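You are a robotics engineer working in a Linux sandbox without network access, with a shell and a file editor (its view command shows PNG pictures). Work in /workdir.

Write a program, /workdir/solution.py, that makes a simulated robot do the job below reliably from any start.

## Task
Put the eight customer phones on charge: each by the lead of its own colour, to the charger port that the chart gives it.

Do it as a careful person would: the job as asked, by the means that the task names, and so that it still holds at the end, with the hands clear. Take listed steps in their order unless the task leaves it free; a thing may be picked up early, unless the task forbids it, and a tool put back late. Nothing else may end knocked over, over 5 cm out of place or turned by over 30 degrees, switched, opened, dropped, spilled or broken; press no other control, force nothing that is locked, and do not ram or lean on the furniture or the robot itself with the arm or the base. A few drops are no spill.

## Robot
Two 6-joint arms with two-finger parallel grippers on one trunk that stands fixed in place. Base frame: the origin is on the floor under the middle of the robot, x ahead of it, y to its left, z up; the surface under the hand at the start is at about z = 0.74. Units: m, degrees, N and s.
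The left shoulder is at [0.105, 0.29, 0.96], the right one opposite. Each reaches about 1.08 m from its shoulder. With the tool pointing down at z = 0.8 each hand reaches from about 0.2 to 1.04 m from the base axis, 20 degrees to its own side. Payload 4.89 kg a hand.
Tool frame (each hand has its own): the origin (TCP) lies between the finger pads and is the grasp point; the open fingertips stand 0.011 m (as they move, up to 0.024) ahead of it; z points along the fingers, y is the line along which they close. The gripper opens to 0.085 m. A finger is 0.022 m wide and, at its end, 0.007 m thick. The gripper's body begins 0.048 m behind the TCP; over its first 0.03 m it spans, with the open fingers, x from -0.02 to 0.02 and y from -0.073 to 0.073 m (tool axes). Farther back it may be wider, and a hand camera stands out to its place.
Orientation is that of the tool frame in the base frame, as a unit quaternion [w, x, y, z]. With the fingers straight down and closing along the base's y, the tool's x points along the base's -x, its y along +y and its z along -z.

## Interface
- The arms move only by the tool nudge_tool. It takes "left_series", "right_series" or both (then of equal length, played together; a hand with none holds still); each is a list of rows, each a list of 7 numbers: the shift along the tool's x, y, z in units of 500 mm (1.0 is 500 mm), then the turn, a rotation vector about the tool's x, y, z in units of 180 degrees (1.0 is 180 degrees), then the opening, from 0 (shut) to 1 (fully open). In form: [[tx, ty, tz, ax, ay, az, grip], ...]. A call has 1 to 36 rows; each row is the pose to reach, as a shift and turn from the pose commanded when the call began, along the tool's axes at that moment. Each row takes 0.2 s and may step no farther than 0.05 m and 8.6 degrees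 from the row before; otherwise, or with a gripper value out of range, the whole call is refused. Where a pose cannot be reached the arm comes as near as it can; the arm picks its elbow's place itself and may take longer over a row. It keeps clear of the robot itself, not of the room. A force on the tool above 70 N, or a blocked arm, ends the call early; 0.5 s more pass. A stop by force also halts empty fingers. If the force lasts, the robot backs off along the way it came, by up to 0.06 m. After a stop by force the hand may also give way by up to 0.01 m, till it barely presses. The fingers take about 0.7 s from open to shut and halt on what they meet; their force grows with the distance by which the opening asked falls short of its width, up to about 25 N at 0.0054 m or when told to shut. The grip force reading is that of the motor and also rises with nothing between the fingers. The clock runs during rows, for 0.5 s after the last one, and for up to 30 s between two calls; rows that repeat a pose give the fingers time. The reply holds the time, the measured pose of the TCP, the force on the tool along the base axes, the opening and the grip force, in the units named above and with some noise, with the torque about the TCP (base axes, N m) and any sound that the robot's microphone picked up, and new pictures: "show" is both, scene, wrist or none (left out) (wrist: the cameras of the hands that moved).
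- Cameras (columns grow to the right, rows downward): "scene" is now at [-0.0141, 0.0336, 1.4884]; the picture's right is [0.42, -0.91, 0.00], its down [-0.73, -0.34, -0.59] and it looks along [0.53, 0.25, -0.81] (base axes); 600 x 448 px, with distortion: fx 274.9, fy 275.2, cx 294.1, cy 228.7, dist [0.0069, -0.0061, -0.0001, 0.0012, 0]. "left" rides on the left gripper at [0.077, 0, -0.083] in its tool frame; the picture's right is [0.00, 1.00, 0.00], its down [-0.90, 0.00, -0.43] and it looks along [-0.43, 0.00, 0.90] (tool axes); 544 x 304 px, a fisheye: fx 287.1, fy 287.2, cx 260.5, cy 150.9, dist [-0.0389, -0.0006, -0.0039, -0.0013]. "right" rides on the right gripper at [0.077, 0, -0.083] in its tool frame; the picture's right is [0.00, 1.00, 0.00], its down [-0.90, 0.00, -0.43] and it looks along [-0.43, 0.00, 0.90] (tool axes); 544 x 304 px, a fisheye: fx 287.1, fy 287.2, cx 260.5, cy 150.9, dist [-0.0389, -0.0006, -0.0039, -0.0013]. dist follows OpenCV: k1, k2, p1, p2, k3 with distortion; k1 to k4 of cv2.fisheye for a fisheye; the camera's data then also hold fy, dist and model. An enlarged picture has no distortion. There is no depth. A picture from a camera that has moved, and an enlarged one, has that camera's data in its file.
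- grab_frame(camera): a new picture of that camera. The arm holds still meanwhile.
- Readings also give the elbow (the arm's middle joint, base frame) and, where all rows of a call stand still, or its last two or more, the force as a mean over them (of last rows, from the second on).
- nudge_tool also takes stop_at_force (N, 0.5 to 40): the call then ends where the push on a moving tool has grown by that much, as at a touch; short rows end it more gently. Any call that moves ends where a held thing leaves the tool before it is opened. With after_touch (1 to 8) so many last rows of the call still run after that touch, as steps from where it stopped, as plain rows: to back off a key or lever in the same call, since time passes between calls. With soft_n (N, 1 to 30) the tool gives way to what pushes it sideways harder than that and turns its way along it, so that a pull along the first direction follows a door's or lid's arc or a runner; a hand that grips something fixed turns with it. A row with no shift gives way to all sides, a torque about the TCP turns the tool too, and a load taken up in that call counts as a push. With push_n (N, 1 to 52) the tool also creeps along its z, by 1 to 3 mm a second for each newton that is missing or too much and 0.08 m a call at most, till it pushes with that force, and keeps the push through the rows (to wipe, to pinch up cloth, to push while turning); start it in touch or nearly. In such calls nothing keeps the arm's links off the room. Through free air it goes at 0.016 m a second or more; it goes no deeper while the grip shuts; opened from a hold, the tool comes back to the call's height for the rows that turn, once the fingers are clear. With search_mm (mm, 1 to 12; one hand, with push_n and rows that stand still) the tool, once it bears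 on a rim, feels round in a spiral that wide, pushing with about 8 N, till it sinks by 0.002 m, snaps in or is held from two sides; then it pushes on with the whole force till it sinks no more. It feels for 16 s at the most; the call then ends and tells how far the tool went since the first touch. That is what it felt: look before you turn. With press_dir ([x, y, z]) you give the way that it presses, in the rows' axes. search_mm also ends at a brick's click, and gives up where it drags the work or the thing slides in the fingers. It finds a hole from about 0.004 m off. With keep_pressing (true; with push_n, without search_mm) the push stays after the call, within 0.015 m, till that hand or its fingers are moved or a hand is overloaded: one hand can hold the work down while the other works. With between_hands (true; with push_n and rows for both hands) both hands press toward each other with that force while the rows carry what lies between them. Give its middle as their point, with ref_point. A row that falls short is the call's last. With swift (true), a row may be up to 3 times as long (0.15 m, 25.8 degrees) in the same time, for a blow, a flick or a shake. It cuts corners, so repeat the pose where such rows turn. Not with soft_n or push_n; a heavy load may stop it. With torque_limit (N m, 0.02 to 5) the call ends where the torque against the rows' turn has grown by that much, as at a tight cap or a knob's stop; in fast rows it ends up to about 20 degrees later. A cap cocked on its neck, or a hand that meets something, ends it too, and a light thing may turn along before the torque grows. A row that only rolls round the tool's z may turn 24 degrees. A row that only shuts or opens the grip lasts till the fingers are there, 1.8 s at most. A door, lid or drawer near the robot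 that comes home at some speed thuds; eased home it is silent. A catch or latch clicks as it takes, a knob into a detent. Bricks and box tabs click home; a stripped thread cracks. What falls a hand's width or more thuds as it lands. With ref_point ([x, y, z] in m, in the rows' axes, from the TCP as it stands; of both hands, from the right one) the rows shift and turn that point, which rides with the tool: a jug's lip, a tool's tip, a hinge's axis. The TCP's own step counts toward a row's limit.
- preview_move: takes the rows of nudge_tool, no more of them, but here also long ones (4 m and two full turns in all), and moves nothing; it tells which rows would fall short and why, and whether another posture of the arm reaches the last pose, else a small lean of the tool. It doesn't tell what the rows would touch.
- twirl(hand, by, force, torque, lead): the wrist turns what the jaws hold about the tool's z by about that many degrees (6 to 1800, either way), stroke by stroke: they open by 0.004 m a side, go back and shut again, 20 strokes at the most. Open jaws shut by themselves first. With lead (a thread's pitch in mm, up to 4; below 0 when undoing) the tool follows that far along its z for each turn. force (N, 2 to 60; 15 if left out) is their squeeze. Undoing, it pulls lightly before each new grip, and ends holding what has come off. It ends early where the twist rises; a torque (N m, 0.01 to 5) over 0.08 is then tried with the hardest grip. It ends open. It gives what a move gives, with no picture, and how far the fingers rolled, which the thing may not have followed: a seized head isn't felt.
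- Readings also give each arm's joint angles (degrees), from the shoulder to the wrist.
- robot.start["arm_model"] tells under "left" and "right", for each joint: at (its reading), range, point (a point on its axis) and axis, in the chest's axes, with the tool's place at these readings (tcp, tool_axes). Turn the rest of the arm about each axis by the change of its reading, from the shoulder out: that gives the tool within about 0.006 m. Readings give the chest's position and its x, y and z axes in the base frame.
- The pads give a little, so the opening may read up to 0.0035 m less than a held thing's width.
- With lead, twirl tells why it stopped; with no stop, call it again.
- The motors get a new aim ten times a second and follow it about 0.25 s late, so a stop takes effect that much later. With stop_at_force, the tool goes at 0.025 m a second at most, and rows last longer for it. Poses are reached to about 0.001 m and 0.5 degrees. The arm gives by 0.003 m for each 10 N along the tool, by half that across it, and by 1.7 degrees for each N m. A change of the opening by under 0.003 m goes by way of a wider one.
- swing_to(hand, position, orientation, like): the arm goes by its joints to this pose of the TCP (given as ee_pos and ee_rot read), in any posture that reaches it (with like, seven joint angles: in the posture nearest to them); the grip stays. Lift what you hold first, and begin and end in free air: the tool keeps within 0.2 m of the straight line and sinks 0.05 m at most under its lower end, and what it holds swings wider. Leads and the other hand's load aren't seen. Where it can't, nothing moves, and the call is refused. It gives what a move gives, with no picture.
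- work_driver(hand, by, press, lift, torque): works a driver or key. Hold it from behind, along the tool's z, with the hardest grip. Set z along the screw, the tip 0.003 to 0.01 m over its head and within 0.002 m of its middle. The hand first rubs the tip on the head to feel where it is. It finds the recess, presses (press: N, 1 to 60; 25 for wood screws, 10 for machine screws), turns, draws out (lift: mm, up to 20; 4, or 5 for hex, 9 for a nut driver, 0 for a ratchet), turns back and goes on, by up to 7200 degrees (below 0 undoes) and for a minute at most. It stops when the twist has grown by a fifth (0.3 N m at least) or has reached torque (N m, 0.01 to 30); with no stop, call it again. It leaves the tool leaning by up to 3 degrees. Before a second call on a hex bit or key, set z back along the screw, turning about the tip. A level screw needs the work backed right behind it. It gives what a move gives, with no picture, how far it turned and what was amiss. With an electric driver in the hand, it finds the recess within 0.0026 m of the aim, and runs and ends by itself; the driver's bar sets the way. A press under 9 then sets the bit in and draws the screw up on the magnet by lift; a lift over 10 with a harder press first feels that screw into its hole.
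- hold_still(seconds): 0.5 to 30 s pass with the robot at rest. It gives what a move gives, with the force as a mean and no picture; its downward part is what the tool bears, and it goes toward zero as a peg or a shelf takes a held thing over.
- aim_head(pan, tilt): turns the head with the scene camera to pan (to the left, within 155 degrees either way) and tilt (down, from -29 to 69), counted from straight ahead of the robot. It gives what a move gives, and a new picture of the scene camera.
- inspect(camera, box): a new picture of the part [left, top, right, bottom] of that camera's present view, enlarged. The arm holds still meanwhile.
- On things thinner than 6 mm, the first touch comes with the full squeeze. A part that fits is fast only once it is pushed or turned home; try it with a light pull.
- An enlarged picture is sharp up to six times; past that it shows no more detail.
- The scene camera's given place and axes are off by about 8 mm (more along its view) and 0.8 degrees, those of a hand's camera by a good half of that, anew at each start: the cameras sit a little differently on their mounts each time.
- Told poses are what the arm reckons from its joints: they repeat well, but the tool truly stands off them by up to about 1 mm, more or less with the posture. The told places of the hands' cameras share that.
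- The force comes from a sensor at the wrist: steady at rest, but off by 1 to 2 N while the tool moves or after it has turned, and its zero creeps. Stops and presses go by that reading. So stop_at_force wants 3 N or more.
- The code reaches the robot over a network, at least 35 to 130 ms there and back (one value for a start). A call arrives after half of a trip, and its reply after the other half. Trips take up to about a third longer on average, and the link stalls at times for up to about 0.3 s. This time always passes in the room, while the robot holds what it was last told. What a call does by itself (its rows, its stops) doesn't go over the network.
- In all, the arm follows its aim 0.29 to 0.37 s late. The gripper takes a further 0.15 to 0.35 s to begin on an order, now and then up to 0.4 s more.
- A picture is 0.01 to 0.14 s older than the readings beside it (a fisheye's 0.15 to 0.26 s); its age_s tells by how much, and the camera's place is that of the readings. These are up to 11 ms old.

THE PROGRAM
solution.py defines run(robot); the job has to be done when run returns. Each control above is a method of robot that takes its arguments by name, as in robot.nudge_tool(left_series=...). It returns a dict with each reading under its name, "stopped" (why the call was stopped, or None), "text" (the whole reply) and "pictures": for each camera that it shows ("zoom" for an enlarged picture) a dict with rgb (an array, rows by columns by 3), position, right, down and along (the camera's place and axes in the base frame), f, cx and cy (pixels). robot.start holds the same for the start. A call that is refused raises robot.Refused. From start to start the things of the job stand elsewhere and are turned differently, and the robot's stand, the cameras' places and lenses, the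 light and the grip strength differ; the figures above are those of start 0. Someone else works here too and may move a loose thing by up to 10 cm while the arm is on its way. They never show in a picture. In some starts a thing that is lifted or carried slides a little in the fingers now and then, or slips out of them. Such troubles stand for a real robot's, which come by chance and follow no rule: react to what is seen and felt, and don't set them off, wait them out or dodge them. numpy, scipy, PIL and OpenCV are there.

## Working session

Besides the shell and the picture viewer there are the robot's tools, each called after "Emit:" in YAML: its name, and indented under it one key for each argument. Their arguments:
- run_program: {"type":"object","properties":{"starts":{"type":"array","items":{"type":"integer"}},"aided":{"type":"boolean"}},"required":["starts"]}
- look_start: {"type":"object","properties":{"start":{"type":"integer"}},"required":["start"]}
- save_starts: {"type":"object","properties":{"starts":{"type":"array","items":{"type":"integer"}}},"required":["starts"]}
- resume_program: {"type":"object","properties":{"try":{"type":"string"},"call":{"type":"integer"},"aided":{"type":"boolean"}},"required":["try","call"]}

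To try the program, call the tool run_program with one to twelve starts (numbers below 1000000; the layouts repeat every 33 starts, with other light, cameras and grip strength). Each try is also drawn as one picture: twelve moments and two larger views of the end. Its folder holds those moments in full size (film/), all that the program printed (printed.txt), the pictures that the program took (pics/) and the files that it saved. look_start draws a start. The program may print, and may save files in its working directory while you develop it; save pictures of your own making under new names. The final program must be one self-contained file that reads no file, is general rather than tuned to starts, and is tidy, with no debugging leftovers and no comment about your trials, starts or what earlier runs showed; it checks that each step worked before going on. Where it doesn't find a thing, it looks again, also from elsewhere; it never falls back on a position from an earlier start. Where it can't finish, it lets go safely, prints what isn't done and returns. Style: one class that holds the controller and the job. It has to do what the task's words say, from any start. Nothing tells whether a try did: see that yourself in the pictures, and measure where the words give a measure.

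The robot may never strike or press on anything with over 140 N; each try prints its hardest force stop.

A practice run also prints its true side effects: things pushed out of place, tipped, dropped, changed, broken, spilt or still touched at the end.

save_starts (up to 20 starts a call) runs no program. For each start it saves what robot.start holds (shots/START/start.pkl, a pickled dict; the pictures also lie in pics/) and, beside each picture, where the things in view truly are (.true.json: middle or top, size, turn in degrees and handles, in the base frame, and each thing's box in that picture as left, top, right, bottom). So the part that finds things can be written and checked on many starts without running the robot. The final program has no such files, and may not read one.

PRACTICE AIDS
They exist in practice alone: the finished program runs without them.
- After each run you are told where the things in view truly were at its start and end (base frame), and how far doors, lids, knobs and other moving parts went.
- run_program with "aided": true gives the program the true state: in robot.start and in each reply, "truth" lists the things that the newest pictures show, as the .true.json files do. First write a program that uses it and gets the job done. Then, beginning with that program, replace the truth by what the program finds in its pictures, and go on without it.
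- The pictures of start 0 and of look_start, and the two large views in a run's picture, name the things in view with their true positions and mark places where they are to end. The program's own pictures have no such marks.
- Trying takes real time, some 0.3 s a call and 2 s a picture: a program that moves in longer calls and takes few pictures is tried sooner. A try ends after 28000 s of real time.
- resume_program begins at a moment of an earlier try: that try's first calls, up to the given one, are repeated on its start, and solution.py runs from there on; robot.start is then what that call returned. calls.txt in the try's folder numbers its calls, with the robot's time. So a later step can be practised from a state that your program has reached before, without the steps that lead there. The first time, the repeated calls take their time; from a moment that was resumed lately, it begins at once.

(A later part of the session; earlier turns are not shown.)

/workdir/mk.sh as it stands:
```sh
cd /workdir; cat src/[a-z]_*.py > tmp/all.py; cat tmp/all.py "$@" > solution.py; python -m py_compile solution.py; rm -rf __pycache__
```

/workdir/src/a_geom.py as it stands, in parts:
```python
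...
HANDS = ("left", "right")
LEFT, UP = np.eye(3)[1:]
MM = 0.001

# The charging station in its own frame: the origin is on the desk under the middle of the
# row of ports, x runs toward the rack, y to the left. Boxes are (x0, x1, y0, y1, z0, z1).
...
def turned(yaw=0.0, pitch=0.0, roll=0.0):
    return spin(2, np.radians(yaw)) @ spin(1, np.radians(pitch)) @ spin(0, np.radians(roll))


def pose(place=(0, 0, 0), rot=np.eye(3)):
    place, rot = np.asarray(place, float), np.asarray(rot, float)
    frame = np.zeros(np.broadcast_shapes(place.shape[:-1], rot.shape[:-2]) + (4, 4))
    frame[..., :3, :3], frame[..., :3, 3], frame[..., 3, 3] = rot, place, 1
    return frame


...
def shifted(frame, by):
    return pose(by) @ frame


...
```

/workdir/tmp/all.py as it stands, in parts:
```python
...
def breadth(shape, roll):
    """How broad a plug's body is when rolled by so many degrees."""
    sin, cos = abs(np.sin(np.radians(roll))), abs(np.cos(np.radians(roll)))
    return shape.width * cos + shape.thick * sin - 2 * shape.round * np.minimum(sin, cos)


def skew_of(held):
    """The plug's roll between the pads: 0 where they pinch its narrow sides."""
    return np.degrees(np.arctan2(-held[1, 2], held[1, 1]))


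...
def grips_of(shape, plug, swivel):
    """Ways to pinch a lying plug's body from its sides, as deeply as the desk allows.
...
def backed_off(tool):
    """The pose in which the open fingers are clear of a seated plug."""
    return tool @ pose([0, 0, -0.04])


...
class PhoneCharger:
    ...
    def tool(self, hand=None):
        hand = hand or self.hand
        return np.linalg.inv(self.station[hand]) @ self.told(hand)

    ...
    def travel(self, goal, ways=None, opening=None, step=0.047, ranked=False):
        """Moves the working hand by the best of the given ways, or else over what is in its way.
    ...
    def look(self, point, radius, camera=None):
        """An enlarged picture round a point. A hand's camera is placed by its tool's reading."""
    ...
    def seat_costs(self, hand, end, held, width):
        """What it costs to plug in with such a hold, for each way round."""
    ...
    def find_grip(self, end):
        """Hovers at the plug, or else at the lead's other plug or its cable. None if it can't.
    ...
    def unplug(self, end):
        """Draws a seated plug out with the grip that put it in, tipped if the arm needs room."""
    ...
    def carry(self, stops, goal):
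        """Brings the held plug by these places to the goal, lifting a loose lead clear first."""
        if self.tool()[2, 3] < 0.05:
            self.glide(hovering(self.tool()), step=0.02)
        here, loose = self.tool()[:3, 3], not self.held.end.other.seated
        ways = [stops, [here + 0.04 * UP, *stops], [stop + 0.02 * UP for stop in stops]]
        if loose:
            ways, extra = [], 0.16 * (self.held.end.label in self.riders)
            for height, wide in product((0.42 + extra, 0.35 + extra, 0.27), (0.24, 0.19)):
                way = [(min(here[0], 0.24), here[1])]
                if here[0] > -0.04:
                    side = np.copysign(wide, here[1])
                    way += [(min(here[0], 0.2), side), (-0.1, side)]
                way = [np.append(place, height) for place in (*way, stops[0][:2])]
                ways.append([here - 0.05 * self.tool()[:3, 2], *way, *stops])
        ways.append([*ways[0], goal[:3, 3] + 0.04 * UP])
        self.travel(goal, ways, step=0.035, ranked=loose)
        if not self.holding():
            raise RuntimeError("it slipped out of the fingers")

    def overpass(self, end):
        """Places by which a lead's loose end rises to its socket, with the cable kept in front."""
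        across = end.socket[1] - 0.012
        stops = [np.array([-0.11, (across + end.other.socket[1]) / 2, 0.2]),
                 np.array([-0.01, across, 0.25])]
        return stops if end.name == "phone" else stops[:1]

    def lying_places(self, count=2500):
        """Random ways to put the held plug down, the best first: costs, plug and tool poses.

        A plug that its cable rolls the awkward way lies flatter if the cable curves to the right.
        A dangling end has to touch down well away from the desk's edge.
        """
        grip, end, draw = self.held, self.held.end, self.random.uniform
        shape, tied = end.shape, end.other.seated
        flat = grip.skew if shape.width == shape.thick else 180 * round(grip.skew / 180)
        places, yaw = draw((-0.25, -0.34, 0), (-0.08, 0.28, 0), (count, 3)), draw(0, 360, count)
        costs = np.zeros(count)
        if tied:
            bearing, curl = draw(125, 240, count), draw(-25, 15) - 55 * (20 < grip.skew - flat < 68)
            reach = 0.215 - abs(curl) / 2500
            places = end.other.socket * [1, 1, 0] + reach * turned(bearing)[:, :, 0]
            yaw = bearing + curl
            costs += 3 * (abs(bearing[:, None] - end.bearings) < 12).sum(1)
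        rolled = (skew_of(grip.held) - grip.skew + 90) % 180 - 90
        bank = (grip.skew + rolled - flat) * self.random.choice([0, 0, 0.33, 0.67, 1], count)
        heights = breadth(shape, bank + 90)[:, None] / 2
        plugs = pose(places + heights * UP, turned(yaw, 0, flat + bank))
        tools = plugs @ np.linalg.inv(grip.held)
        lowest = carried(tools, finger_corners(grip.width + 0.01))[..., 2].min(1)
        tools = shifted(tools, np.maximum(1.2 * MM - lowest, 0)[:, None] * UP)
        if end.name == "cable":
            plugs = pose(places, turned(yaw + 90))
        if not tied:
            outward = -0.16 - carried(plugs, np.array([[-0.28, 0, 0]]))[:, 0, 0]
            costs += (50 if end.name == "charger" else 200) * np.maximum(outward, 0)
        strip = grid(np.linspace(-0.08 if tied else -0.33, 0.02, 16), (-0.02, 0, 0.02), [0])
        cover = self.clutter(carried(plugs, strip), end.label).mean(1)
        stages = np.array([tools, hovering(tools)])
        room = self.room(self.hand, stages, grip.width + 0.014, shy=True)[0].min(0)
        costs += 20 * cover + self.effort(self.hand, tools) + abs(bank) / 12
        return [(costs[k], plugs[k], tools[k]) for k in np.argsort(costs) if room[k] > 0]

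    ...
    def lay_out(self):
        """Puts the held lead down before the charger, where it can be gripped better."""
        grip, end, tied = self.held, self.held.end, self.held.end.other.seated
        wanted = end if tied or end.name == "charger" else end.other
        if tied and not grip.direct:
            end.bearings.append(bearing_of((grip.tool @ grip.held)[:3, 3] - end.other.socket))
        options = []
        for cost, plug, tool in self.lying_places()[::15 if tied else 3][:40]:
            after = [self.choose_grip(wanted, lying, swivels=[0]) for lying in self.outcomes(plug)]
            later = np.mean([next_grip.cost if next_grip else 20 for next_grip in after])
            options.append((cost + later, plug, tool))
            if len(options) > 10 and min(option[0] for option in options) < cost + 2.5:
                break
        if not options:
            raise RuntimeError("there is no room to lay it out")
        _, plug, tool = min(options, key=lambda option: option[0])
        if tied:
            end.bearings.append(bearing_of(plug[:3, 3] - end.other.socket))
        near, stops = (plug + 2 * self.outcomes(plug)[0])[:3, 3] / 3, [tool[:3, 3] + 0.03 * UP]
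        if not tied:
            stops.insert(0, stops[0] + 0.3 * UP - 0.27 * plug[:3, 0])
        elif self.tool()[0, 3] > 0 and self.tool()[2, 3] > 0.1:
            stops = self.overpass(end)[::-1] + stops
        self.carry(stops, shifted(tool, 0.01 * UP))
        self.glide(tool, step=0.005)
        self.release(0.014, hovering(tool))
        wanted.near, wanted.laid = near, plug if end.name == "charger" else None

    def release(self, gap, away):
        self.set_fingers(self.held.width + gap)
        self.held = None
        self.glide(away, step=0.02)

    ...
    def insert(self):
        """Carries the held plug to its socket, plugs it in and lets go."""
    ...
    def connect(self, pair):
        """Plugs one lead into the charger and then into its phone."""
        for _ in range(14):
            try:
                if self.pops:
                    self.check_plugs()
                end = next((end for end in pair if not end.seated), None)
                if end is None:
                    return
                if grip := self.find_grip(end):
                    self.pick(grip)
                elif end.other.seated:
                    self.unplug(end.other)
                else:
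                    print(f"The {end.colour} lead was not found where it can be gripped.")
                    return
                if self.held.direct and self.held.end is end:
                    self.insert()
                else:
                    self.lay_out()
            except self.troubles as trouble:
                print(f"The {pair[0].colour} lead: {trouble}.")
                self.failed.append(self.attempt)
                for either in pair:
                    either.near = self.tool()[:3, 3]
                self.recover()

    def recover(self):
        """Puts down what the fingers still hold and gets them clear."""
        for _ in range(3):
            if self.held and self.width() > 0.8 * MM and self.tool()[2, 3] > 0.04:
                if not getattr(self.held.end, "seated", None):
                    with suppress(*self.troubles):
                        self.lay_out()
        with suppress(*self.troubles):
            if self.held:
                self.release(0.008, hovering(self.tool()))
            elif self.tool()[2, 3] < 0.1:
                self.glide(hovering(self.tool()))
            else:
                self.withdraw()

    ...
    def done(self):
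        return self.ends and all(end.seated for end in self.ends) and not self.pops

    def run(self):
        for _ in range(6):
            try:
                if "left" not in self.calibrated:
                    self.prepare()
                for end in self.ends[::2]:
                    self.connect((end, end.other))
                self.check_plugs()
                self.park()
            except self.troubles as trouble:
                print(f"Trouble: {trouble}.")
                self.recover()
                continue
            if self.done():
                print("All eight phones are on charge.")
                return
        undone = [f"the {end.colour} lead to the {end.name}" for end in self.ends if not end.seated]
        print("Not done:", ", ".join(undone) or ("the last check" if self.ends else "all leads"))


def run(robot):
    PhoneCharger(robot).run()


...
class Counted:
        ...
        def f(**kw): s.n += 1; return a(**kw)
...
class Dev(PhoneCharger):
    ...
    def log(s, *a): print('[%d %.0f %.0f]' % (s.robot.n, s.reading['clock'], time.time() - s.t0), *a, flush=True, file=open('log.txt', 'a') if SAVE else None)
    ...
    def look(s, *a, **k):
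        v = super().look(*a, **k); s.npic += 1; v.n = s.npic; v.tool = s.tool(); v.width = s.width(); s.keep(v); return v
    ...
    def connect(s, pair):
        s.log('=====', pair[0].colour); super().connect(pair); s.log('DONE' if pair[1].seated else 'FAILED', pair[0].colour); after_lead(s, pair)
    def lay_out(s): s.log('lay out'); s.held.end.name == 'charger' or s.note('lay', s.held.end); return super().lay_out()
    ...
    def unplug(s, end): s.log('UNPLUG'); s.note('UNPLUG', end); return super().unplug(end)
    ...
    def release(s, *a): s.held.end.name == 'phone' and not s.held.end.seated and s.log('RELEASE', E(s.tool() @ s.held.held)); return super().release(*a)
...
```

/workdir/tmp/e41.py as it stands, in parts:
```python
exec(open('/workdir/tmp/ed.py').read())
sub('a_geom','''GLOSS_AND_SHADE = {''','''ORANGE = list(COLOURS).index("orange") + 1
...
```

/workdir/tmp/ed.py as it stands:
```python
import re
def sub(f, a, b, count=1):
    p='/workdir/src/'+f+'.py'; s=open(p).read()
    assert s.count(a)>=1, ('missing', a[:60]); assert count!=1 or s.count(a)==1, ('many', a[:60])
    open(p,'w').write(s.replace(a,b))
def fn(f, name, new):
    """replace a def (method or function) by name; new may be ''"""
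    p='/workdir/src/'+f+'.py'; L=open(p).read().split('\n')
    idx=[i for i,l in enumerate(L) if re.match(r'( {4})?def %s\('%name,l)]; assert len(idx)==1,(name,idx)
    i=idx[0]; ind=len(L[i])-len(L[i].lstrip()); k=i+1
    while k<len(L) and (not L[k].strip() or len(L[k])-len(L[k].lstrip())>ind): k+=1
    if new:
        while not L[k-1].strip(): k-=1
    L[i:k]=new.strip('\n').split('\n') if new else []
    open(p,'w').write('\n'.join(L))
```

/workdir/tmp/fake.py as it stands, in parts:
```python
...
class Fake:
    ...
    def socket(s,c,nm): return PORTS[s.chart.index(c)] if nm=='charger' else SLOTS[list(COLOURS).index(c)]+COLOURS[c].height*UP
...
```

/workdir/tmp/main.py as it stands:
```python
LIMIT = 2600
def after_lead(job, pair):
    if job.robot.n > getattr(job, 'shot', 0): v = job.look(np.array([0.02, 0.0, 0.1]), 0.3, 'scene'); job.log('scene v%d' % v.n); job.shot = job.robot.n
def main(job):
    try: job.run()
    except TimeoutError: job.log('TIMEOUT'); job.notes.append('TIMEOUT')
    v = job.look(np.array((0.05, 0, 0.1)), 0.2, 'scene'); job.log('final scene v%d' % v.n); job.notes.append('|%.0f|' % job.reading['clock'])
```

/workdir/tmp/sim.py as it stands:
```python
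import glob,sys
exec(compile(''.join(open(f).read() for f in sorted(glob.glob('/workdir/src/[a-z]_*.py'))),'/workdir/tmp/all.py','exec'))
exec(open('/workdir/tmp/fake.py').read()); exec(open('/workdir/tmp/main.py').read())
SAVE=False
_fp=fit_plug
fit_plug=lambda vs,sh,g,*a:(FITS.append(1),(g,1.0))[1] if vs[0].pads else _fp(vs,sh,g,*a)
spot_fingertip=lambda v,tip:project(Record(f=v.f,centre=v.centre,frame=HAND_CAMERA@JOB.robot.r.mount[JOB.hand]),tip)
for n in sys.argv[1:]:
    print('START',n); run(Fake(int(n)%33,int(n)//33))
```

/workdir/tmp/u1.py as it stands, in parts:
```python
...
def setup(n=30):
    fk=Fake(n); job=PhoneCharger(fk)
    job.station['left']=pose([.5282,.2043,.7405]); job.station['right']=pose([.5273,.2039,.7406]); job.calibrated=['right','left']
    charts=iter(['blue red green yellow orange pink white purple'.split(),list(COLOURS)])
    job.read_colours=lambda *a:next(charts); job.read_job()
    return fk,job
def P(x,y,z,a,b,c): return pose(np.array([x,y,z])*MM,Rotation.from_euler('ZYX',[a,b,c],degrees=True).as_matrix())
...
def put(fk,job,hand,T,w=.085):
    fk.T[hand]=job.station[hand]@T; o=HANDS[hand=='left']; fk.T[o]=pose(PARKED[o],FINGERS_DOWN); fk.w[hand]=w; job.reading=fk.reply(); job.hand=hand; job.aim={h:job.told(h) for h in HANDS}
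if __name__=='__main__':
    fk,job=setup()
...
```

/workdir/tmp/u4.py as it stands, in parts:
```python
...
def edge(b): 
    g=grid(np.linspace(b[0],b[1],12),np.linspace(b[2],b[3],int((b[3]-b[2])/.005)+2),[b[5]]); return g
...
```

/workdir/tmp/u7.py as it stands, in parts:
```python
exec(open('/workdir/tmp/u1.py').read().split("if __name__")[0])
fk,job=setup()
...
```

```bash
cd /workdir && cat > tmp/e42.py <<'EOF'
exec(open('/workdir/tmp/ed.py').read())
sub('e_main','''            ways, extra = [], 0.16 * (self.held.end.label in self.riders)
''','''            over_rack = here[0] > 0.05 and here[2] > 0.15
            ways, extra = [], 0.16 * (over_rack or self.held.end.label in self.riders)
''')
sub('e_main','''        A dangling end has to touch down well away from the desk's edge.
''','''        A dangling end has to touch down well away from the desk's edge. The hand rolls only so
        far that the plug still slides off the lower finger.
''')
sub('e_main','''        rolled = (skew_of(grip.held) - grip.skew + 90) % 180 - 90
        bank = (grip.skew + rolled - flat) * self.random.choice([0, 0, 0.33, 0.67, 1], count)
        heights = breadth(shape, bank + 90)[:, None] / 2
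        plugs = pose(places + heights * UP, turned(yaw, 0, flat + bank))
        tools = plugs @ np.linalg.inv(grip.held)
''','''        rolled = grip.skew - flat + (skew_of(grip.held) - grip.skew + 90) % 180 - 90
        bank = rolled - np.clip(rolled * self.random.choice([0, 0.33, 0.67, 1, 1], count), -38, 38)
        dip = max(42 - np.degrees(np.arccos(grip.held[2, 0])), 0)
        heights = breadth(shape, bank + 90)[:, None] / 2
        plugs = pose(places + heights * UP, turned(yaw, 0, flat + bank))
        tools = pose(plugs[:, :3, 3], turned(yaw, dip, flat + bank)) @ np.linalg.inv(grip.held)
''')
sub('e_main','''        elif self.tool()[0, 3] > 0 and self.tool()[2, 3] > 0.1:
            stops = self.overpass(end)[::-1] + stops
''','''        elif x > 0 and (z > 0.1 or abs(y) < 0.15):
            stops = [np.array([x, y, 0.24]), *self.overpass(end)[::-1], *stops]
''')
sub('e_main','''        if not tied:
            stops.insert(0''','''        x, y, z = self.tool()[:3, 3]
        if not tied:
            stops.insert(0''')
sub('e_main','''        """Plugs one lead into the charger and then into its phone."""
''','''        """Plugs one lead into the charger and then into its phone.

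        A lead that hangs from its phone seldom reaches far enough for a good grip, and begins anew.
        """
''')
sub('e_main','''                if end is None:
                    return
                if grip := self.find_grip(end):
''','''                if end is None or self.reading["clock"] > PATIENCE:
                    return
                too_short = pair[1].seated and len(end.bearings) > 2
                if not too_short and (grip := self.find_grip(end)):
''')
sub('e_main','''    def recover(self):
''','''    def connect_all(self):
        """Works from left to right. A lead that comes out again is seen to before the next one."""
        pairs = [(end, end.other) for end in self.ends[::2]]
        for pair in pairs:
            finished = [ends for ends in pairs if all(end.seated for end in ends)]
            for ends in (pair, *finished):
                self.connect(ends)

    def recover(self):
''')
sub('e_main','''                for end in self.ends[::2]:
                    self.connect((end, end.other))
''','''                self.connect_all()
''')
sub('a_geom','''MM = 0.001
''','''MM = 0.001
PATIENCE = 9000  # seconds after which nothing new is begun
''')
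EOF
python tmp/e42.py && awk 'length>100' src/[a-y]_*.py
cat > tmp/main_fault.py <<'EOF'
LIMIT = 1300
def after_lead(job, pair):
    if job.robot.n > getattr(job, 'shot', 0): v = job.look(np.array([0.02, 0.0, 0.1]), 0.3, 'scene'); job.log('scene v%d' % v.n); job.shot = job.robot.n
def main(job):
    global LIMIT
    try:
        job.run(); job.notes.append('|%.0f|' % job.reading['clock'])
        v = job.look(np.array((0.05, 0, 0.1)), 0.2, 'scene'); job.log('job scene v%d' % v.n)
        if job.done():
            LIMIT = min(job.reading['clock'] + 600, 1600)
            k = int(job.robot.start['pictures']['scene']['rgb'].sum()) % 10
            end = job.ends[[0, 4, 6, 8, 10, 14, 3, 7, 9, 11][k]]
            job.log('===== FAULT', end.colour, end.name); job.notes.append('FAULT')
            job.unplug(end)
            if end.name == 'phone': job.travel(pose([-0.07, end.socket[1], 0.17], job.tool()[:3, :3]), [job.overpass(end)[1:]])
            job.release(0.02, backed_off(job.tool())); end.near = end.socket; end.bearings = []
            job.run()
    except TimeoutError: job.log('TIMEOUT'); job.notes.append('TIMEOUT')
    v = job.look(np.array((0.05, 0, 0.1)), 0.2, 'scene'); job.log('final scene v%d' % v.n); job.notes.append('|%.0f|' % job.reading['clock'])
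EOF
timeout 500 python tmp/sim.py 8 > tmp/o.txt; tail -2 tmp/o.txt | cut -c1-200; grep -c Traceback tmp/o.txt
cat > tmp/u8.py <<'EOF'
exec(open('/workdir/tmp/u1.py').read().split("if __name__")[0])
for sx,sy in ((.628,.204),(.528,.254),(.578,.354),(.528,.204)):
  for idx,slope in ((11,30),(3,42),(15,35),(1,'behind')):
    fk,job=setup()
    for h in HANDS: job.station[h]=pose([sx,sy,.7405])
    for e in job.ends: e.seated=True
    end=job.ends[idx]; end.seated=None
    if slope=='behind':
        g=[g for g in grips_of(end.shape,P(189,48,6.5,-78,0,86),0) if g.slope==125 and g.side==1][0]; T=g.tool
    else:
        end.other.seated=None
        g=[g for g in grips_of(end.shape,P(-100,-40,4.5,180,0,0),0) if g.slope==slope and g.side==1][0]
        T=shifted((end.seats@np.linalg.inv(g.held))[job.seat_costs('left',end,g.held,g.width).argmin()],.06*UP)
    g.end=end; g.direct=False; job.held=g; put(fk,job,'left',T,g.width); job.holding=lambda:True
    P0=job.play; hs=[]
    def play(fr,*a,**k): hs.append(max(f[2,3] for f in fr)); return P0(fr,*a,**k)
    job.play=play
    try: job.lay_out(); print(sx,sy,idx,slope,'ok %.2f'%max(hs))
    except RuntimeError as e: print(sx,sy,idx,slope,e)
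EOF
timeout 400 python tmp/u8.py
```

```text
[439 767 58] final scene v122
[439 767 58] END seated 16 pics 122 real 58 lay:reph lay:grph lay:orph lay:piph |767|
0
0.628 0.204 11 30 ok 0.58
0.628 0.204 3 42 ok 0.58
0.628 0.204 15 35 ok 0.58
0.628 0.204 1 behind ok 0.27
0.528 0.254 11 30 ok 0.58
0.528 0.254 3 42 ok 0.58
0.528 0.254 15 35 ok 0.58
0.528 0.254 1 behind ok 0.27
0.578 0.354 11 30 ok 0.58
0.578 0.354 3 42 ok 0.58
0.578 0.354 15 35 ok 0.58
0.578 0.354 1 behind ok 0.27
0.528 0.204 11 30 ok 0.58
0.528 0.204 3 42 ok 0.58
0.528 0.204 15 35 ok 0.58
0.528 0.204 1 behind ok 0.27
```

```bash
cd /workdir && cp -r src tmp/src_v16 && sh mk.sh tmp/main_fault.py
```

```text
(no output)
```

Emit:
run_program:
  starts: [420,421,422,423,424,425,426,427,428,429,430,431]

```text
start 420: the program ran to its end; ended at 905 s after 451 calls; force stops 0; side effects: wj orange lead b is still touched; wj purple lead is still touched; wj pink lead is still touched; picture: runs/033_start420/film.png
truly, at the start (base frame, m): red lead middle [0.839, 0.372, 0.748]; blue lead middle [0.856, 0.446, 0.742]; blue charger plug middle [0.822, 0.351, 0.744], turned -9.0 degrees; blue phone plug middle [0.859, 0.345, 0.744], turned 28.0 degrees; yellow lead middle [0.668, 0.529, 0.742]; yellow charger plug middle [0.64, 0.432, 0.744], turned -3.0 degrees; yellow phone plug middle [0.677, 0.429, 0.745], turned -135.0 degrees; green lead middle [0.51, 0.368, 0.742]; green charger plug middle [0.53, 0.269, 0.744], turned 23.0 degrees; green phone plug middle [0.565, 0.284, 0.744], turned 116.0 degrees; white lead middle [0.618, -0.027, 0.742]; white charger plug middle [0.553, 0.05, 0.744], turned 29.0 degrees; white phone plug middle [0.586, 0.069, 0.744], turned 111.0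 degrees; orange lead middle [0.702, -0.061, 0.742]; orange charger plug middle [0.648, 0.024, 0.744], turned 21.0 degrees; orange phone plug middle [0.683, 0.039, 0.745], turned 3.0 degrees
truly, at the end (base frame, m): red lead middle [0.698, 0.274, 0.893]; red charger plug middle [0.628, 0.279, 0.814], turned -90.0 degrees; red phone plug middle [0.738, 0.323, 0.893], turned -88.0 degrees; blue lead middle [0.713, 0.346, 0.887]; blue charger plug middle [0.628, 0.309, 0.813], turned -90.0 degrees; blue phone plug middle [0.739, 0.288, 0.898], turned -93.0 degrees; yellow lead middle [0.721, 0.2, 0.877]; yellow charger plug middle [0.628, 0.219, 0.813], turned -89.0 degrees; yellow phone plug middle [0.738, 0.255, 0.873], turned -47.0 degrees; green lead middle [0.678, 0.219, 0.868]; green charger plug middle [0.628, 0.249, 0.813], turned -90.0 degrees; green phone plug middle [0.738, 0.221, 0.893], turned -88.0 degrees; white lead middle [0.678, 0.156, 0.864]; white charger plug middle [0.628, 0.128, 0.814], turned 89.0 degrees; white phone plug middle [0.738, 0.187, 0.897], turned -92.0 degrees; orange lead middle [0.669, 0.168, 0.87]
All eight phones are on charge.
END seated 16 pics 120 real 1880 lay:blph lay:puph lay:puph lay:puph |884| FAULT UNPLUG:orph CRASH

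start 421: the program ran to its end; ended at 1039 s after 548 calls; force stops 0; side effects: none; picture: runs/033_start421/film.png
truly, at the start (base frame, m): red lead middle [0.793, 0.502, 0.743]; red charger plug middle [0.725, 0.421, 0.745], turned -30.0 degrees; red phone plug middle [0.788, 0.4, 0.744], turned 9.0 degrees; blue lead middle [0.736, 0.439, 0.742]; blue charger plug middle [0.717, 0.337, 0.744], turned 1.0 degrees; blue phone plug middle [0.758, 0.343, 0.744], turned 131.0 degrees; yellow lead middle [0.407, 0.436, 0.744]; yellow charger plug middle [0.455, 0.348, 0.744], turned 37.0 degrees; yellow phone plug middle [0.485, 0.368, 0.745], turned -141.0 degrees; green lead middle [0.379, 0.446, 0.744]; green charger plug middle [0.339, 0.353, 0.745], turned -8.0 degrees; green phone plug middle [0.378, 0.344, 0.745], turned -102.0 degrees; white lead middle [0.334, 0.005, 0.742]; white charger plug middle [0.357, 0.103, 0.744], turned -24.0 degrees; white phone plug middle [0.392, 0.087, 0.744], turned 57.0 degrees; orange lead middle [0.676, -0.047, 0.76]
truly, at the end (base frame, m): red lead middle [0.624, 0.314, 0.874]; red charger plug middle [0.528, 0.279, 0.814], turned -90.0 degrees; red phone plug middle [0.638, 0.323, 0.893], turned 93.0 degrees; blue lead middle [0.621, 0.306, 0.89]; blue charger plug middle [0.528, 0.309, 0.814], turned -90.0 degrees; blue phone plug middle [0.639, 0.291, 0.898], turned -89.0 degrees; yellow lead middle [0.584, 0.277, 0.863]; yellow charger plug middle [0.529, 0.219, 0.814], turned -90.0 degrees; yellow phone plug middle [0.638, 0.255, 0.873], turned -118.0 degrees; green lead middle [0.581, 0.202, 0.871]; green charger plug middle [0.528, 0.249, 0.813], turned -91.0 degrees; green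 phone plug middle [0.638, 0.221, 0.893], turned -90.0 degrees; white lead middle [0.577, 0.149, 0.873]; white charger plug middle [0.528, 0.129, 0.814], turned 90.0 degrees; white phone plug middle [0.638, 0.187, 0.897], turned -94.0 degrees; orange lead middle [0.583, 0.139, 0.864]
All eight phones are on charge.
The blue lead: no free way for the arm.
All eight phones are on charge.
END seated 16 pics 157 real 2164 RIDER:grch lay:grph RIDER:grch RIDER:grch lay:yeph RIDER:grch |907| FAULT UNPLUG:blph lay:blph lay:blph T:no_free_way_for lay:blph |1039|

start 422: the program ran to its end; ended at 939 s after 464 calls; force stops 0; side effects: none; picture: runs/033_start422/film.png
truly, at the start (base frame, m): red lead middle [0.789, 0.469, 0.742]; red charger plug middle [0.789, 0.368, 0.744], turned 11.0 degrees; red phone plug middle [0.827, 0.376, 0.744], turned 102.0 degrees; blue lead middle [0.666, 0.521, 0.742]; blue charger plug middle [0.643, 0.422, 0.744], turned -2.0 degrees; blue phone plug middle [0.681, 0.421, 0.744], turned 86.0 degrees; yellow lead middle [0.49, 0.491, 0.742]; yellow charger plug middle [0.512, 0.393, 0.744], turned 23.0 degrees; yellow phone plug middle [0.548, 0.406, 0.745], turned -19.0 degrees; green lead middle [0.38, 0.416, 0.742]; green charger plug middle [0.372, 0.316, 0.744], turned 6.0 degrees; green phone plug middle [0.409, 0.32, 0.744], turned 100.0 degrees; white lead middle [0.454, -0.132, 0.742]; white charger plug middle [0.456, -0.031, 0.744], turned -12.0 degrees; white phone plug middle [0.493, -0.039, 0.744], turned 70.0 degrees; orange lead middle [0.57, -0.105, 0.742]
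truly, at the end (base frame, m): red lead middle [0.628, 0.293, 0.873]; red charger plug middle [0.529, 0.279, 0.814], turned -90.0 degrees; red phone plug middle [0.639, 0.323, 0.893], turned 92.0 degrees; blue lead middle [0.612, 0.278, 0.885]; blue charger plug middle [0.528, 0.309, 0.814], turned -90.0 degrees; blue phone plug middle [0.638, 0.291, 0.897], turned -90.0 degrees; yellow lead middle [0.612, 0.239, 0.852]; yellow charger plug middle [0.528, 0.219, 0.814], turned -90.0 degrees; yellow phone plug middle [0.638, 0.255, 0.874], turned -50.0 degrees; green lead middle [0.568, 0.234, 0.881]; green charger plug middle [0.528, 0.249, 0.814], turned -90.0 degrees; green phone plug middle [0.639, 0.221, 0.893], turned 91.0 degrees; white lead middle [0.577, 0.149, 0.862]; white charger plug middle [0.528, 0.128, 0.814], turned 90.0 degrees; white phone plug middle [0.638, 0.187, 0.897], turned -92.0 degrees; orange lead middle [0.573, 0.161, 0.864]
All eight phones are on charge.
All eight phones are on charge.
END seated 16 pics 130 real 1899 lay:reph |861| FAULT UNPLUG:blph |939|

start 423: the program ran to its end; ended at 933 s after 456 calls; force stops 0; side effects: wj green lead b is still touched; wj white lead is still touched; wj pink lead is still touched; picture: runs/033_start423/film.png
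truly, at the start (base frame, m): red lead middle [0.82, 0.531, 0.743]; red charger plug middle [0.814, 0.43, 0.744], turned 6.0 degrees; red phone plug middle [0.846, 0.436, 0.744], turned 36.0 degrees; blue lead middle [0.781, 0.536, 0.743]; blue charger plug middle [0.735, 0.447, 0.744], turned -19.0 degrees; blue phone plug middle [0.764, 0.439, 0.744], turned -109.0 degrees; yellow lead middle [0.671, 0.541, 0.742]; yellow charger plug middle [0.631, 0.448, 0.744], turned -13.0 degrees; yellow phone plug middle [0.668, 0.439, 0.745], turned -55.0 degrees; green lead middle [0.482, 0.56, 0.742]; green charger plug middle [0.458, 0.462, 0.744], turned -3.0 degrees; green phone plug middle [0.496, 0.461, 0.744], turned 90.0 degrees; white lead middle [0.437, 0.054, 0.742]; white charger plug middle [0.399, 0.148, 0.744], turned 11.0 degrees; white phone plug middle [0.436, 0.155, 0.744], turned 93.0 degrees; orange lead middle [0.572, -0.05, 0.742]
truly, at the end (base frame, m): red lead middle [0.674, 0.366, 0.875]; red charger plug middle [0.578, 0.329, 0.814], turned -89.0 degrees; red phone plug middle [0.688, 0.373, 0.893], turned 92.0 degrees; blue lead middle [0.627, 0.33, 0.875]; blue charger plug middle [0.578, 0.359, 0.814], turned -89.0 degrees; blue phone plug middle [0.688, 0.339, 0.897], turned 90.0 degrees; yellow lead middle [0.674, 0.298, 0.862]; yellow charger plug middle [0.578, 0.269, 0.814], turned 88.0 degrees; yellow phone plug middle [0.688, 0.305, 0.873], turned 48.0 degrees; green lead middle [0.639, 0.313, 0.884]; green charger plug middle [0.578, 0.299, 0.814], turned -90.0 degrees; green phone plug middle [0.689, 0.271, 0.893], turned 90.0 degrees; white lead middle [0.628, 0.21, 0.855]; white charger plug middle [0.578, 0.179, 0.814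], turned 91.0 degrees; white phone plug middle [0.688, 0.237, 0.897], turned -93.0 degrees; orange lead middle [0.607, 0.228, 0.878]
All eight phones are on charge.
END seated 16 pics 122 real 1991 lay:puph lay:piph |912| FAULT UNPLUG:grph CRASH

start 424: the program ran to its end; ended at 1144 s after 565 calls; force stops 0; side effects: wj green lead b is still touched; wj white lead is still touched; picture: runs/033_start424/film.png
truly, at the start (base frame, m): red lead middle [0.877, 0.494, 0.742]; red charger plug middle [0.868, 0.394, 0.744], turned 6.0 degrees; red phone plug middle [0.906, 0.398, 0.744], turned 98.0 degrees; blue lead middle [0.839, 0.388, 0.745]; yellow lead middle [0.749, 0.492, 0.742]; yellow charger plug middle [0.732, 0.392, 0.744], turned 1.0 degrees; yellow phone plug middle [0.77, 0.392, 0.745], turned -41.0 degrees; green lead middle [0.544, 0.461, 0.742]; green charger plug middle [0.496, 0.372, 0.744], turned -18.0 degrees; green phone plug middle [0.532, 0.361, 0.744], turned 76.0 degrees; white lead middle [0.519, 0.011, 0.742]; white charger plug middle [0.454, 0.088, 0.744], turned 30.0 degrees; white phone plug middle [0.487, 0.106, 0.744], turned 112.0 degrees; orange lead middle [0.696, -0.125, 0.742]; orange charger plug middle [0.664, -0.029, 0.744], turned 8.0 degrees; orange phone plug middle [0.701, -0.023, 0.745], turned -11.0 degrees
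truly, at the end (base frame, m): red lead middle [0.726, 0.318, 0.893]; red charger plug middle [0.629, 0.28, 0.814], turned -90.0 degrees; red phone plug middle [0.739, 0.325, 0.895], turned -90.0 degrees; blue lead middle [0.683, 0.269, 0.88]; blue charger plug middle [0.628, 0.309, 0.814], turned -90.0 degrees; blue phone plug middle [0.737, 0.289, 0.898], turned -91.0 degrees; yellow lead middle [0.669, 0.277, 0.878]; yellow charger plug middle [0.628, 0.219, 0.814], turned -90.0 degrees; yellow phone plug middle [0.738, 0.255, 0.873], turned -10.0 degrees; green lead middle [0.661, 0.24, 0.873]; green charger plug middle [0.628, 0.249, 0.814], turned -89.0 degrees; green phone plug middle [0.738, 0.222, 0.895], turned 90.0 degrees; white lead middle [0.676, 0.152, 0.863]; white charger plug middle [0.629, 0.128, 0.814], turned 89.0 degrees; white phone plug middle [0.738, 0.187, 0.897], turned -92.0 degrees; orange lead middle [0.673, 0.142, 0.859]
The blue lead: it has shifted in the fingers.
All eight phones are on charge.
END seated 16 pics 143 real 2326 lay:reph lay:blph MISS:blph T:it_has_shifted_in lay:blph lay:grph lay:grph lay:grph lay:grph |1124| FAULT UNPLUG:grph CRASH

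start 425: the program ran to its end; ended at 1220 s after 741 calls; force stops 0; side effects: none; picture: runs/033_start425/film.png
truly, at the start (base frame, m): red lead middle [0.833, 0.518, 0.742]; blue lead middle [0.692, 0.691, 0.742]; blue charger plug middle [0.684, 0.593, 0.744], turned 23.0 degrees; blue phone plug middle [0.719, 0.608, 0.744], turned 170.0 degrees; yellow lead middle [0.549, 0.632, 0.742]; yellow charger plug middle [0.564, 0.532, 0.744], turned 19.0 degrees; yellow phone plug middle [0.6, 0.543, 0.745], turned -23.0 degrees; green lead middle [0.425, 0.634, 0.742]; green charger plug middle [0.432, 0.533, 0.744], turned 15.0 degrees; green phone plug middle [0.468, 0.543, 0.744], turned 108.0 degrees; white lead middle [0.475, 0.045, 0.742]; white charger plug middle [0.486, 0.145, 0.744], turned -17.0 degrees; white phone plug middle [0.522, 0.134, 0.744], turned 65.0 degrees; orange lead middle [0.683, 0.087, 0.743]; orange charger plug middle [0.617, 0.164, 0.744], turned 29.0 degrees; orange phone plug middle [0.651, 0.182, 0.745], turned 28.0 degrees
truly, at the end (base frame, m): red lead middle [0.678, 0.469, 0.895]; red charger plug middle [0.579, 0.43, 0.814], turned -90.0 degrees; red phone plug middle [0.688, 0.473, 0.893], turned -91.0 degrees; blue lead middle [0.631, 0.429, 0.871]; blue charger plug middle [0.578, 0.459, 0.813], turned -90.0 degrees; blue phone plug middle [0.689, 0.439, 0.897], turned -88.0 degrees; yellow lead middle [0.614, 0.411, 0.866]; yellow charger plug middle [0.578, 0.369, 0.814], turned -90.0 degrees; yellow phone plug middle [0.688, 0.405, 0.873], turned -24.0 degrees; green lead middle [0.634, 0.357, 0.872]; green charger plug middle [0.578, 0.399, 0.813], turned -90.0 degrees;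 green phone plug middle [0.689, 0.371, 0.893], turned -93.0 degrees; white lead middle [0.553, 0.271, 0.805]; white charger plug middle [0.54, 0.285, 0.789], turned 118.0 degrees; white phone plug middle [0.535, 0.258, 0.746], turned 23.0 degrees; orange lead middle [0.601, 0.287, 0.856]
All eight phones are on charge.
The white lead: the arm did not arrive (stopped in row 5 (left hand): the held thing left the tool; the commanded pose is now the measured one).
The white lead was not found where it can be gripped.
The white lead was not found where it can be gripped.
The white lead was not found where it can be gripped.
The white lead was not found where it can be gripped.
The white lead was not found where it can be gripped.
The white lead was not found where it can be gripped.
Not done: the white lead to the charger, the white lead to the phone
END seated 14 pics 297 real 2641 lay:reph lay:orph |837| FAULT UNPLUG:whph UNPLUG:whch T:the_arm_did_not CABLE:whch CABLE:whch CABLE:whch CABLE:whch CABLE:whch CABLE:whch CABLE:whch CABLE:whch CABLE:whch CABLE:whch CABLE:whch CABLE:whch CABLE:whch CABLE:whch CABLE:whch CABLE:whch CABLE:whch CABLE:whch |1220|

start 426: the program ran to its end; ended at 1182 s after 572 calls; force stops 0; side effects: none; picture: runs/033_start426/film.png
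truly, at the start (base frame, m): red lead middle [0.752, 0.443, 0.742]; red charger plug middle [0.725, 0.345, 0.744], turned -4.0 degrees; red phone plug middle [0.763, 0.343, 0.744], turned 87.0 degrees; blue lead middle [0.646, 0.531, 0.742]; blue charger plug middle [0.621, 0.433, 0.744], turned -1.0 degrees; blue phone plug middle [0.659, 0.433, 0.744], turned 90.0 degrees; yellow lead middle [0.566, 0.53, 0.744]; yellow charger plug middle [0.552, 0.43, 0.744], turned 3.0 degrees; yellow phone plug middle [0.59, 0.431, 0.745], turned -15.0 degrees; green lead middle [0.515, 0.534, 0.742]; green charger plug middle [0.455, 0.453, 0.744], turned -25.0 degrees; green phone plug middle [0.49, 0.437, 0.744], turned 71.0 degrees; white lead middle [0.533, -0.113, 0.743]; white charger plug middle [0.48, -0.027, 0.745], turned 20.0 degrees; white phone plug middle [0.516, -0.014, 0.744], turned 137.0 degrees; orange lead middle [0.478, -0.013, 0.742]
truly, at the end (base frame, m): red lead middle [0.626, 0.316, 0.875]; red charger plug middle [0.529, 0.281, 0.814], turned -90.0 degrees; red phone plug middle [0.638, 0.323, 0.893], turned 92.0 degrees; blue lead middle [0.56, 0.301, 0.874]; blue charger plug middle [0.528, 0.309, 0.813], turned -90.0 degrees; blue phone plug middle [0.638, 0.289, 0.897], turned 93.0 degrees; yellow lead middle [0.56, 0.258, 0.868]; yellow charger plug middle [0.529, 0.219, 0.814], turned -91.0 degrees; yellow phone plug middle [0.638, 0.255, 0.873], turned 48.0 degrees; green lead middle [0.563, 0.243, 0.878]; green charger plug middle [0.528, 0.249, 0.814], turned -92.0 degrees; green phone plug middle [0.638, 0.221, 0.893], turned 92.0 degrees; white lead middle [0.602, 0.17, 0.862]; white charger plug middle [0.528, 0.128, 0.814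], turned 90.0 degrees; white phone plug middle [0.638, 0.187, 0.897], turned -87.0 degrees; orange lead middle [0.578, 0.206, 0.888]
All eight phones are on charge.
The orange lead: it has shifted in the fingers.
The orange lead: the fingers did not get down beside it.
All eight phones are on charge.
END seated 16 pics 160 real 2332 MISS:grch |827| FAULT UNPLUG:orch UNPLUG:orph lay:orph T:it_has_shifted_in T:the_fingers_did_not |1182|

start 427: the program ran to its end; ended at 1600 s after 796 calls; force stops 0; side effects: wj purple phone tipped; wj purple lead a is still touched; picture: runs/033_start427/film.png
truly, at the start (base frame, m): red lead middle [0.757, 0.433, 0.745]; red phone plug middle [0.825, 0.36, 0.744], turned 92.0 degrees; blue lead middle [0.75, 0.545, 0.742]; blue charger plug middle [0.701, 0.457, 0.744], turned -18.0 degrees; blue phone plug middle [0.737, 0.445, 0.744], turned 55.0 degrees; yellow lead middle [0.5, 0.531, 0.742]; yellow charger plug middle [0.498, 0.43, 0.744], turned 10.0 degrees; yellow phone plug middle [0.536, 0.435, 0.745], turned -167.0 degrees; green lead middle [0.493, 0.44, 0.746]; green charger plug middle [0.423, 0.368, 0.744], turned -27.0 degrees; green phone plug middle [0.457, 0.351, 0.744], turned 99.0 degrees; white lead middle [0.499, 0.014, 0.742]; white charger plug middle [0.445, 0.099, 0.744], turned 21.0 degrees; white phone plug middle [0.48, 0.113, 0.744], turned 103.0 degrees; orange lead middle [0.605, -0.041, 0.742]; orange charger plug middle [0.592, 0.059, 0.744], turned -3.0 degrees
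truly, at the end (base frame, m): red lead middle [0.652, 0.38, 0.879]; red charger plug middle [0.579, 0.33, 0.814], turned -90.0 degrees; red phone plug middle [0.688, 0.373, 0.893], turned 92.0 degrees; blue lead middle [0.609, 0.339, 0.87]; blue charger plug middle [0.578, 0.359, 0.814], turned -88.0 degrees; blue phone plug middle [0.688, 0.339, 0.897], turned 93.0 degrees; yellow lead middle [0.607, 0.296, 0.863]; yellow charger plug middle [0.579, 0.27, 0.814], turned -91.0 degrees; yellow phone plug middle [0.688, 0.305, 0.873], turned 105.0 degrees; green lead middle [0.603, 0.298, 0.875]; green charger plug middle [0.577, 0.299, 0.814], turned -89.0 degrees; green phone plug middle [0.688, 0.271, 0.893], turned 90.0 degrees; white lead middle [0.63, 0.191, 0.871]; white charger plug middle [0.578, 0.179, 0.814], turned 91.0 degrees; white phone plug middle [0.688, 0.233, 0.897], turned -90.0 degrees; orange lead middle [0.62, 0.216, 0.869]
The purple lead: it slipped out of the fingers.
All eight phones are on charge.
The orange lead: the fingers did not close on it.
The orange lead: the fingers did not close on it.
The orange lead: the fingers did not close on it.
The purple lead has come out of the phone.
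END seated 14 pics 245 real 3006 lay:reph lay:blph T:it_slipped_out_of lay:puph lay:piph |1065| FAULT UNPLUG:orch UNPLUG:orph T:the_fingers_did_not UNPLUG:orph T:the_fingers_did_not UNPLUG:orph T:the_fingers_did_not UNPLUG:orph lay:orph UNPLUG:puch TIMEOUT |1600|

start 428: the program ran to its end; ended at 1104 s after 559 calls; force stops 0; side effects: none; picture: runs/033_start428/film.png
truly, at the start (base frame, m): red lead middle [0.852, 0.5, 0.742]; red charger plug middle [0.795, 0.417, 0.744], turned -23.0 degrees; blue lead middle [0.764, 0.584, 0.743]; blue charger plug middle [0.759, 0.483, 0.744], turned 5.0 degrees; blue phone plug middle [0.796, 0.488, 0.744], turned 156.0 degrees; yellow lead middle [0.723, 0.594, 0.743]; yellow charger plug middle [0.663, 0.524, 0.744], turned -23.0 degrees; yellow phone plug middle [0.684, 0.493, 0.745], turned 164.0 degrees; green lead middle [0.438, 0.594, 0.742]; green charger plug middle [0.417, 0.496, 0.744], turned -1.0 degrees; green phone plug middle [0.455, 0.495, 0.744], turned 92.0 degrees; white lead middle [0.462, 0.033, 0.742]; white charger plug middle [0.482, 0.131, 0.744], turned -22.0 degrees; white phone plug middle [0.517, 0.117, 0.744], turned 59.0 degrees; orange lead middle [0.636, -0.022, 0.744]; orange charger plug middle [0.607, 0.073, 0.744], turned 10.0 degrees
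truly, at the end (base frame, m): red lead middle [0.676, 0.413, 0.874]; red charger plug middle [0.578, 0.38, 0.814], turned -91.0 degrees; red phone plug middle [0.688, 0.423, 0.893], turned 92.0 degrees; blue lead middle [0.643, 0.409, 0.874]; blue charger plug middle [0.578, 0.409, 0.814], turned -90.0 degrees; blue phone plug middle [0.689, 0.388, 0.897], turned -91.0 degrees; yellow lead middle [0.652, 0.315, 0.878]; yellow charger plug middle [0.578, 0.319, 0.814], turned 92.0 degrees; yellow phone plug middle [0.688, 0.355, 0.873], turned 44.0 degrees; green lead middle [0.621, 0.346, 0.876]; green charger plug middle [0.578, 0.349, 0.814], turned -89.0 degrees; green phone plug middle [0.688, 0.319, 0.893], turned 92.0 degrees; white lead middle [0.621, 0.285, 0.902]; white charger plug middle [0.579, 0.228, 0.814], turned 89.0 degrees; white phone plug middle [0.688, 0.287, 0.897], turned 92.0 degrees; orange lead middle [0.638, 0.246, 0.87]
The yellow lead: it slipped out of the fingers.
All eight phones are on charge.
All eight phones are on charge.
END seated 16 pics 151 real 2141 lay:reph lay:yeph T:it_slipped_out_of CABLE:yech lay:yeca |1034| FAULT UNPLUG:blph |1104|

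start 429: the program ran to its end; ended at 1305 s after 658 calls; force stops 1, the hardest at 70 N; side effects: wj pink lead a is still touched; picture: runs/033_start429/film.png
truly, at the start (base frame, m): red lead middle [0.725, 0.514, 0.743]; red charger plug middle [0.746, 0.416, 0.745], turned 23.0 degrees; red phone plug middle [0.781, 0.431, 0.744], turned 79.0 degrees; blue lead middle [0.771, 0.449, 0.745]; blue charger plug middle [0.736, 0.357, 0.744], turned -10.0 degrees; blue phone plug middle [0.774, 0.35, 0.744], turned 58.0 degrees; yellow lead middle [0.659, 0.485, 0.743]; yellow charger plug middle [0.588, 0.413, 0.744], turned -34.0 degrees; yellow phone plug middle [0.619, 0.391, 0.745], turned -33.0 degrees; green lead middle [0.327, 0.477, 0.742]; green charger plug middle [0.364, 0.383, 0.744], turned 33.0 degrees; green phone plug middle [0.396, 0.404, 0.744], turned 126.0 degrees; white lead middle [0.385, -0.079, 0.742]; white charger plug middle [0.36, 0.018, 0.744], turned 3.0 degrees; white phone plug middle [0.398, 0.02, 0.744], turned 85.0 degrees; orange lead middle [0.51, -0.063, 0.742]
truly, at the end (base frame, m): red lead middle [0.626, 0.295, 0.863]; red charger plug middle [0.528, 0.279, 0.814], turned -90.0 degrees; red phone plug middle [0.638, 0.323, 0.893], turned -91.0 degrees; blue lead middle [0.561, 0.303, 0.873]; blue charger plug middle [0.528, 0.309, 0.814], turned -89.0 degrees; blue phone plug middle [0.638, 0.289, 0.897], turned 92.0 degrees; yellow lead middle [0.606, 0.214, 0.87]; yellow charger plug middle [0.528, 0.219, 0.814], turned -90.0 degrees; yellow phone plug middle [0.638, 0.255, 0.873], turned -13.0 degrees; green lead middle [0.563, 0.224, 0.882]; green charger plug middle [0.528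, 0.249, 0.814], turned -90.0 degrees; green phone plug middle [0.636, 0.222, 0.894], turned -87.0 degrees; white lead middle [0.572, 0.155, 0.868]; white charger plug middle [0.529, 0.129, 0.814], turned 89.0 degrees; white phone plug middle [0.636, 0.187, 0.898], turned -88.0 degrees; orange lead middle [0.332, 0.314, 0.748]
The yellow lead: the fingers did not close on it.
END seated 12 pics 171 real 2419 lay:reph T:the_fingers_did_not CABLE:orch lay:orca lay:orph lay:orph lay:orph lay:orph lay:orph lay:orph lay:orph lay:orph lay:orph lay:orph lay:orph lay:orph lay:orph UNPLUG:pich TIMEOUT |1305|

start 430: the program ran to its end; ended at 906 s after 450 calls; force stops 0; side effects: wj green lead b is still touched; wj white lead is still touched; wj pink lead is still touched; picture: runs/033_start430/film.png
truly, at the start (base frame, m): red lead middle [0.861, 0.414, 0.742]; blue lead middle [0.814, 0.544, 0.742]; blue charger plug middle [0.775, 0.45, 0.744], turned -12.0 degrees; blue phone plug middle [0.812, 0.443, 0.744], turned 141.0 degrees; yellow lead middle [0.66, 0.552, 0.742]; yellow charger plug middle [0.683, 0.453, 0.744], turned 24.0 degrees; yellow phone plug middle [0.718, 0.468, 0.745], turned -18.0 degrees; green lead middle [0.531, 0.452, 0.742]; green charger plug middle [0.554, 0.354, 0.744], turned 24.0 degrees; green phone plug middle [0.588, 0.369, 0.744], turned 117.0 degrees; white lead middle [0.522, 0.094, 0.742]; white charger plug middle [0.557, 0.188, 0.744], turned -31.0 degrees; white phone plug middle [0.589, 0.169, 0.744], turned 50.0 degrees; orange lead middle [0.658, -0.074, 0.742]; orange charger plug middle [0.64, 0.025, 0.744], turned -1.0 degrees; orange phone plug middle [0.678, 0.026, 0.745], turned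 -19.0 degrees
truly, at the end (base frame, m): red lead middle [0.773, 0.322, 0.875]; red charger plug middle [0.678, 0.329, 0.814], turned -91.0 degrees; red phone plug middle [0.788, 0.373, 0.893], turned -90.0 degrees; blue lead middle [0.715, 0.386, 0.892]; blue charger plug middle [0.678, 0.359, 0.814], turned -90.0 degrees; blue phone plug middle [0.788, 0.339, 0.897], turned 87.0 degrees; yellow lead middle [0.771, 0.301, 0.865]; yellow charger plug middle [0.678, 0.269, 0.814], turned -89.0 degrees; yellow phone plug middle [0.788, 0.306, 0.873], turned -24.0 degrees; green lead middle [0.708, 0.288, 0.884]; green charger plug middle [0.678, 0.299, 0.814], turned -89.0 degrees; green phone plug middle [0.788, 0.273, 0.894], turned 91.0 degrees; white lead middle [0.732, 0.242, 0.881]; white charger plug middle [0.678, 0.179, 0.814], turned 88.0 degrees; white phone plug middle [0.788, 0.236, 0.897], turned 93.0 degrees; orange lead middle [0.731, 0.184, 0.868]
The red lead: it has shifted in the fingers.
All eight phones are on charge.
END seated 16 pics 119 real 1917 lay:reph T:it_has_shifted_in lay:reph |885| FAULT UNPLUG:grph CRASH

start 431: the program ran to its end; ended at 798 s after 411 calls; force stops 1, the hardest at 70 N; side effects: wj green lead b is still touched; wj green lead is still touched; picture: runs/033_start431/film.png
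truly, at the start (base frame, m): red lead middle [0.862, 0.517, 0.744]; red charger plug middle [0.856, 0.417, 0.745], turned 7.0 degrees; red phone plug middle [0.894, 0.422, 0.744], turned 33.0 degrees; blue lead middle [0.813, 0.479, 0.742]; blue charger plug middle [0.747, 0.402, 0.744], turned -30.0 degrees; blue phone plug middle [0.78, 0.384, 0.744], turned 74.0 degrees; yellow lead middle [0.632, 0.483, 0.742]; yellow charger plug middle [0.622, 0.382, 0.744], turned 6.0 degrees; yellow phone plug middle [0.66, 0.384, 0.745], turned -37.0 degrees; green lead middle [0.479, 0.368, 0.742]; green charger plug middle [0.444, 0.273, 0.744], turned -9.0 degrees; green phone plug middle [0.482, 0.267, 0.744], turned 84.0 degrees; white lead middle [0.483, 0.023, 0.742]; white charger plug middle [0.512, 0.12, 0.744], turned -28.0 degrees; white phone plug middle [0.546, 0.102, 0.744], turned 54.0 degrees; orange lead middle [0.658, -0.081, 0.742]
truly, at the end (base frame, m): red lead middle [0.715, 0.305, 0.862]; red charger plug middle [0.629, 0.28, 0.814], turned -89.0 degrees; red phone plug middle [0.738, 0.323, 0.893], turned -92.0 degrees; blue lead middle [0.655, 0.322, 0.894]; blue charger plug middle [0.628, 0.309, 0.814], turned -88.0 degrees; blue phone plug middle [0.738, 0.289, 0.897], turned 94.0 degrees; yellow lead middle [0.713, 0.25, 0.874]; yellow charger plug middle [0.628, 0.219, 0.814], turned -90.0 degrees; yellow phone plug middle [0.739, 0.256, 0.875], turned -25.0 degrees; green lead middle [0.678, 0.233, 0.882]; green charger plug middle [0.628, 0.249, 0.813], turned -90.0 degrees; green phone plug middle [0.741, 0.217, 0.897], turned -95.0 degrees; white lead middle [0.675, 0.15, 0.868]; white charger plug middle [0.628, 0.129, 0.814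], turned 89.0 degrees; white phone plug middle [0.738, 0.187, 0.897], turned -94.0 degrees; orange lead middle [0.662, 0.173, 0.869]
All eight phones are on charge.
END seated 16 pics 113 real 1586 |780| FAULT UNPLUG:grph CRASH
```

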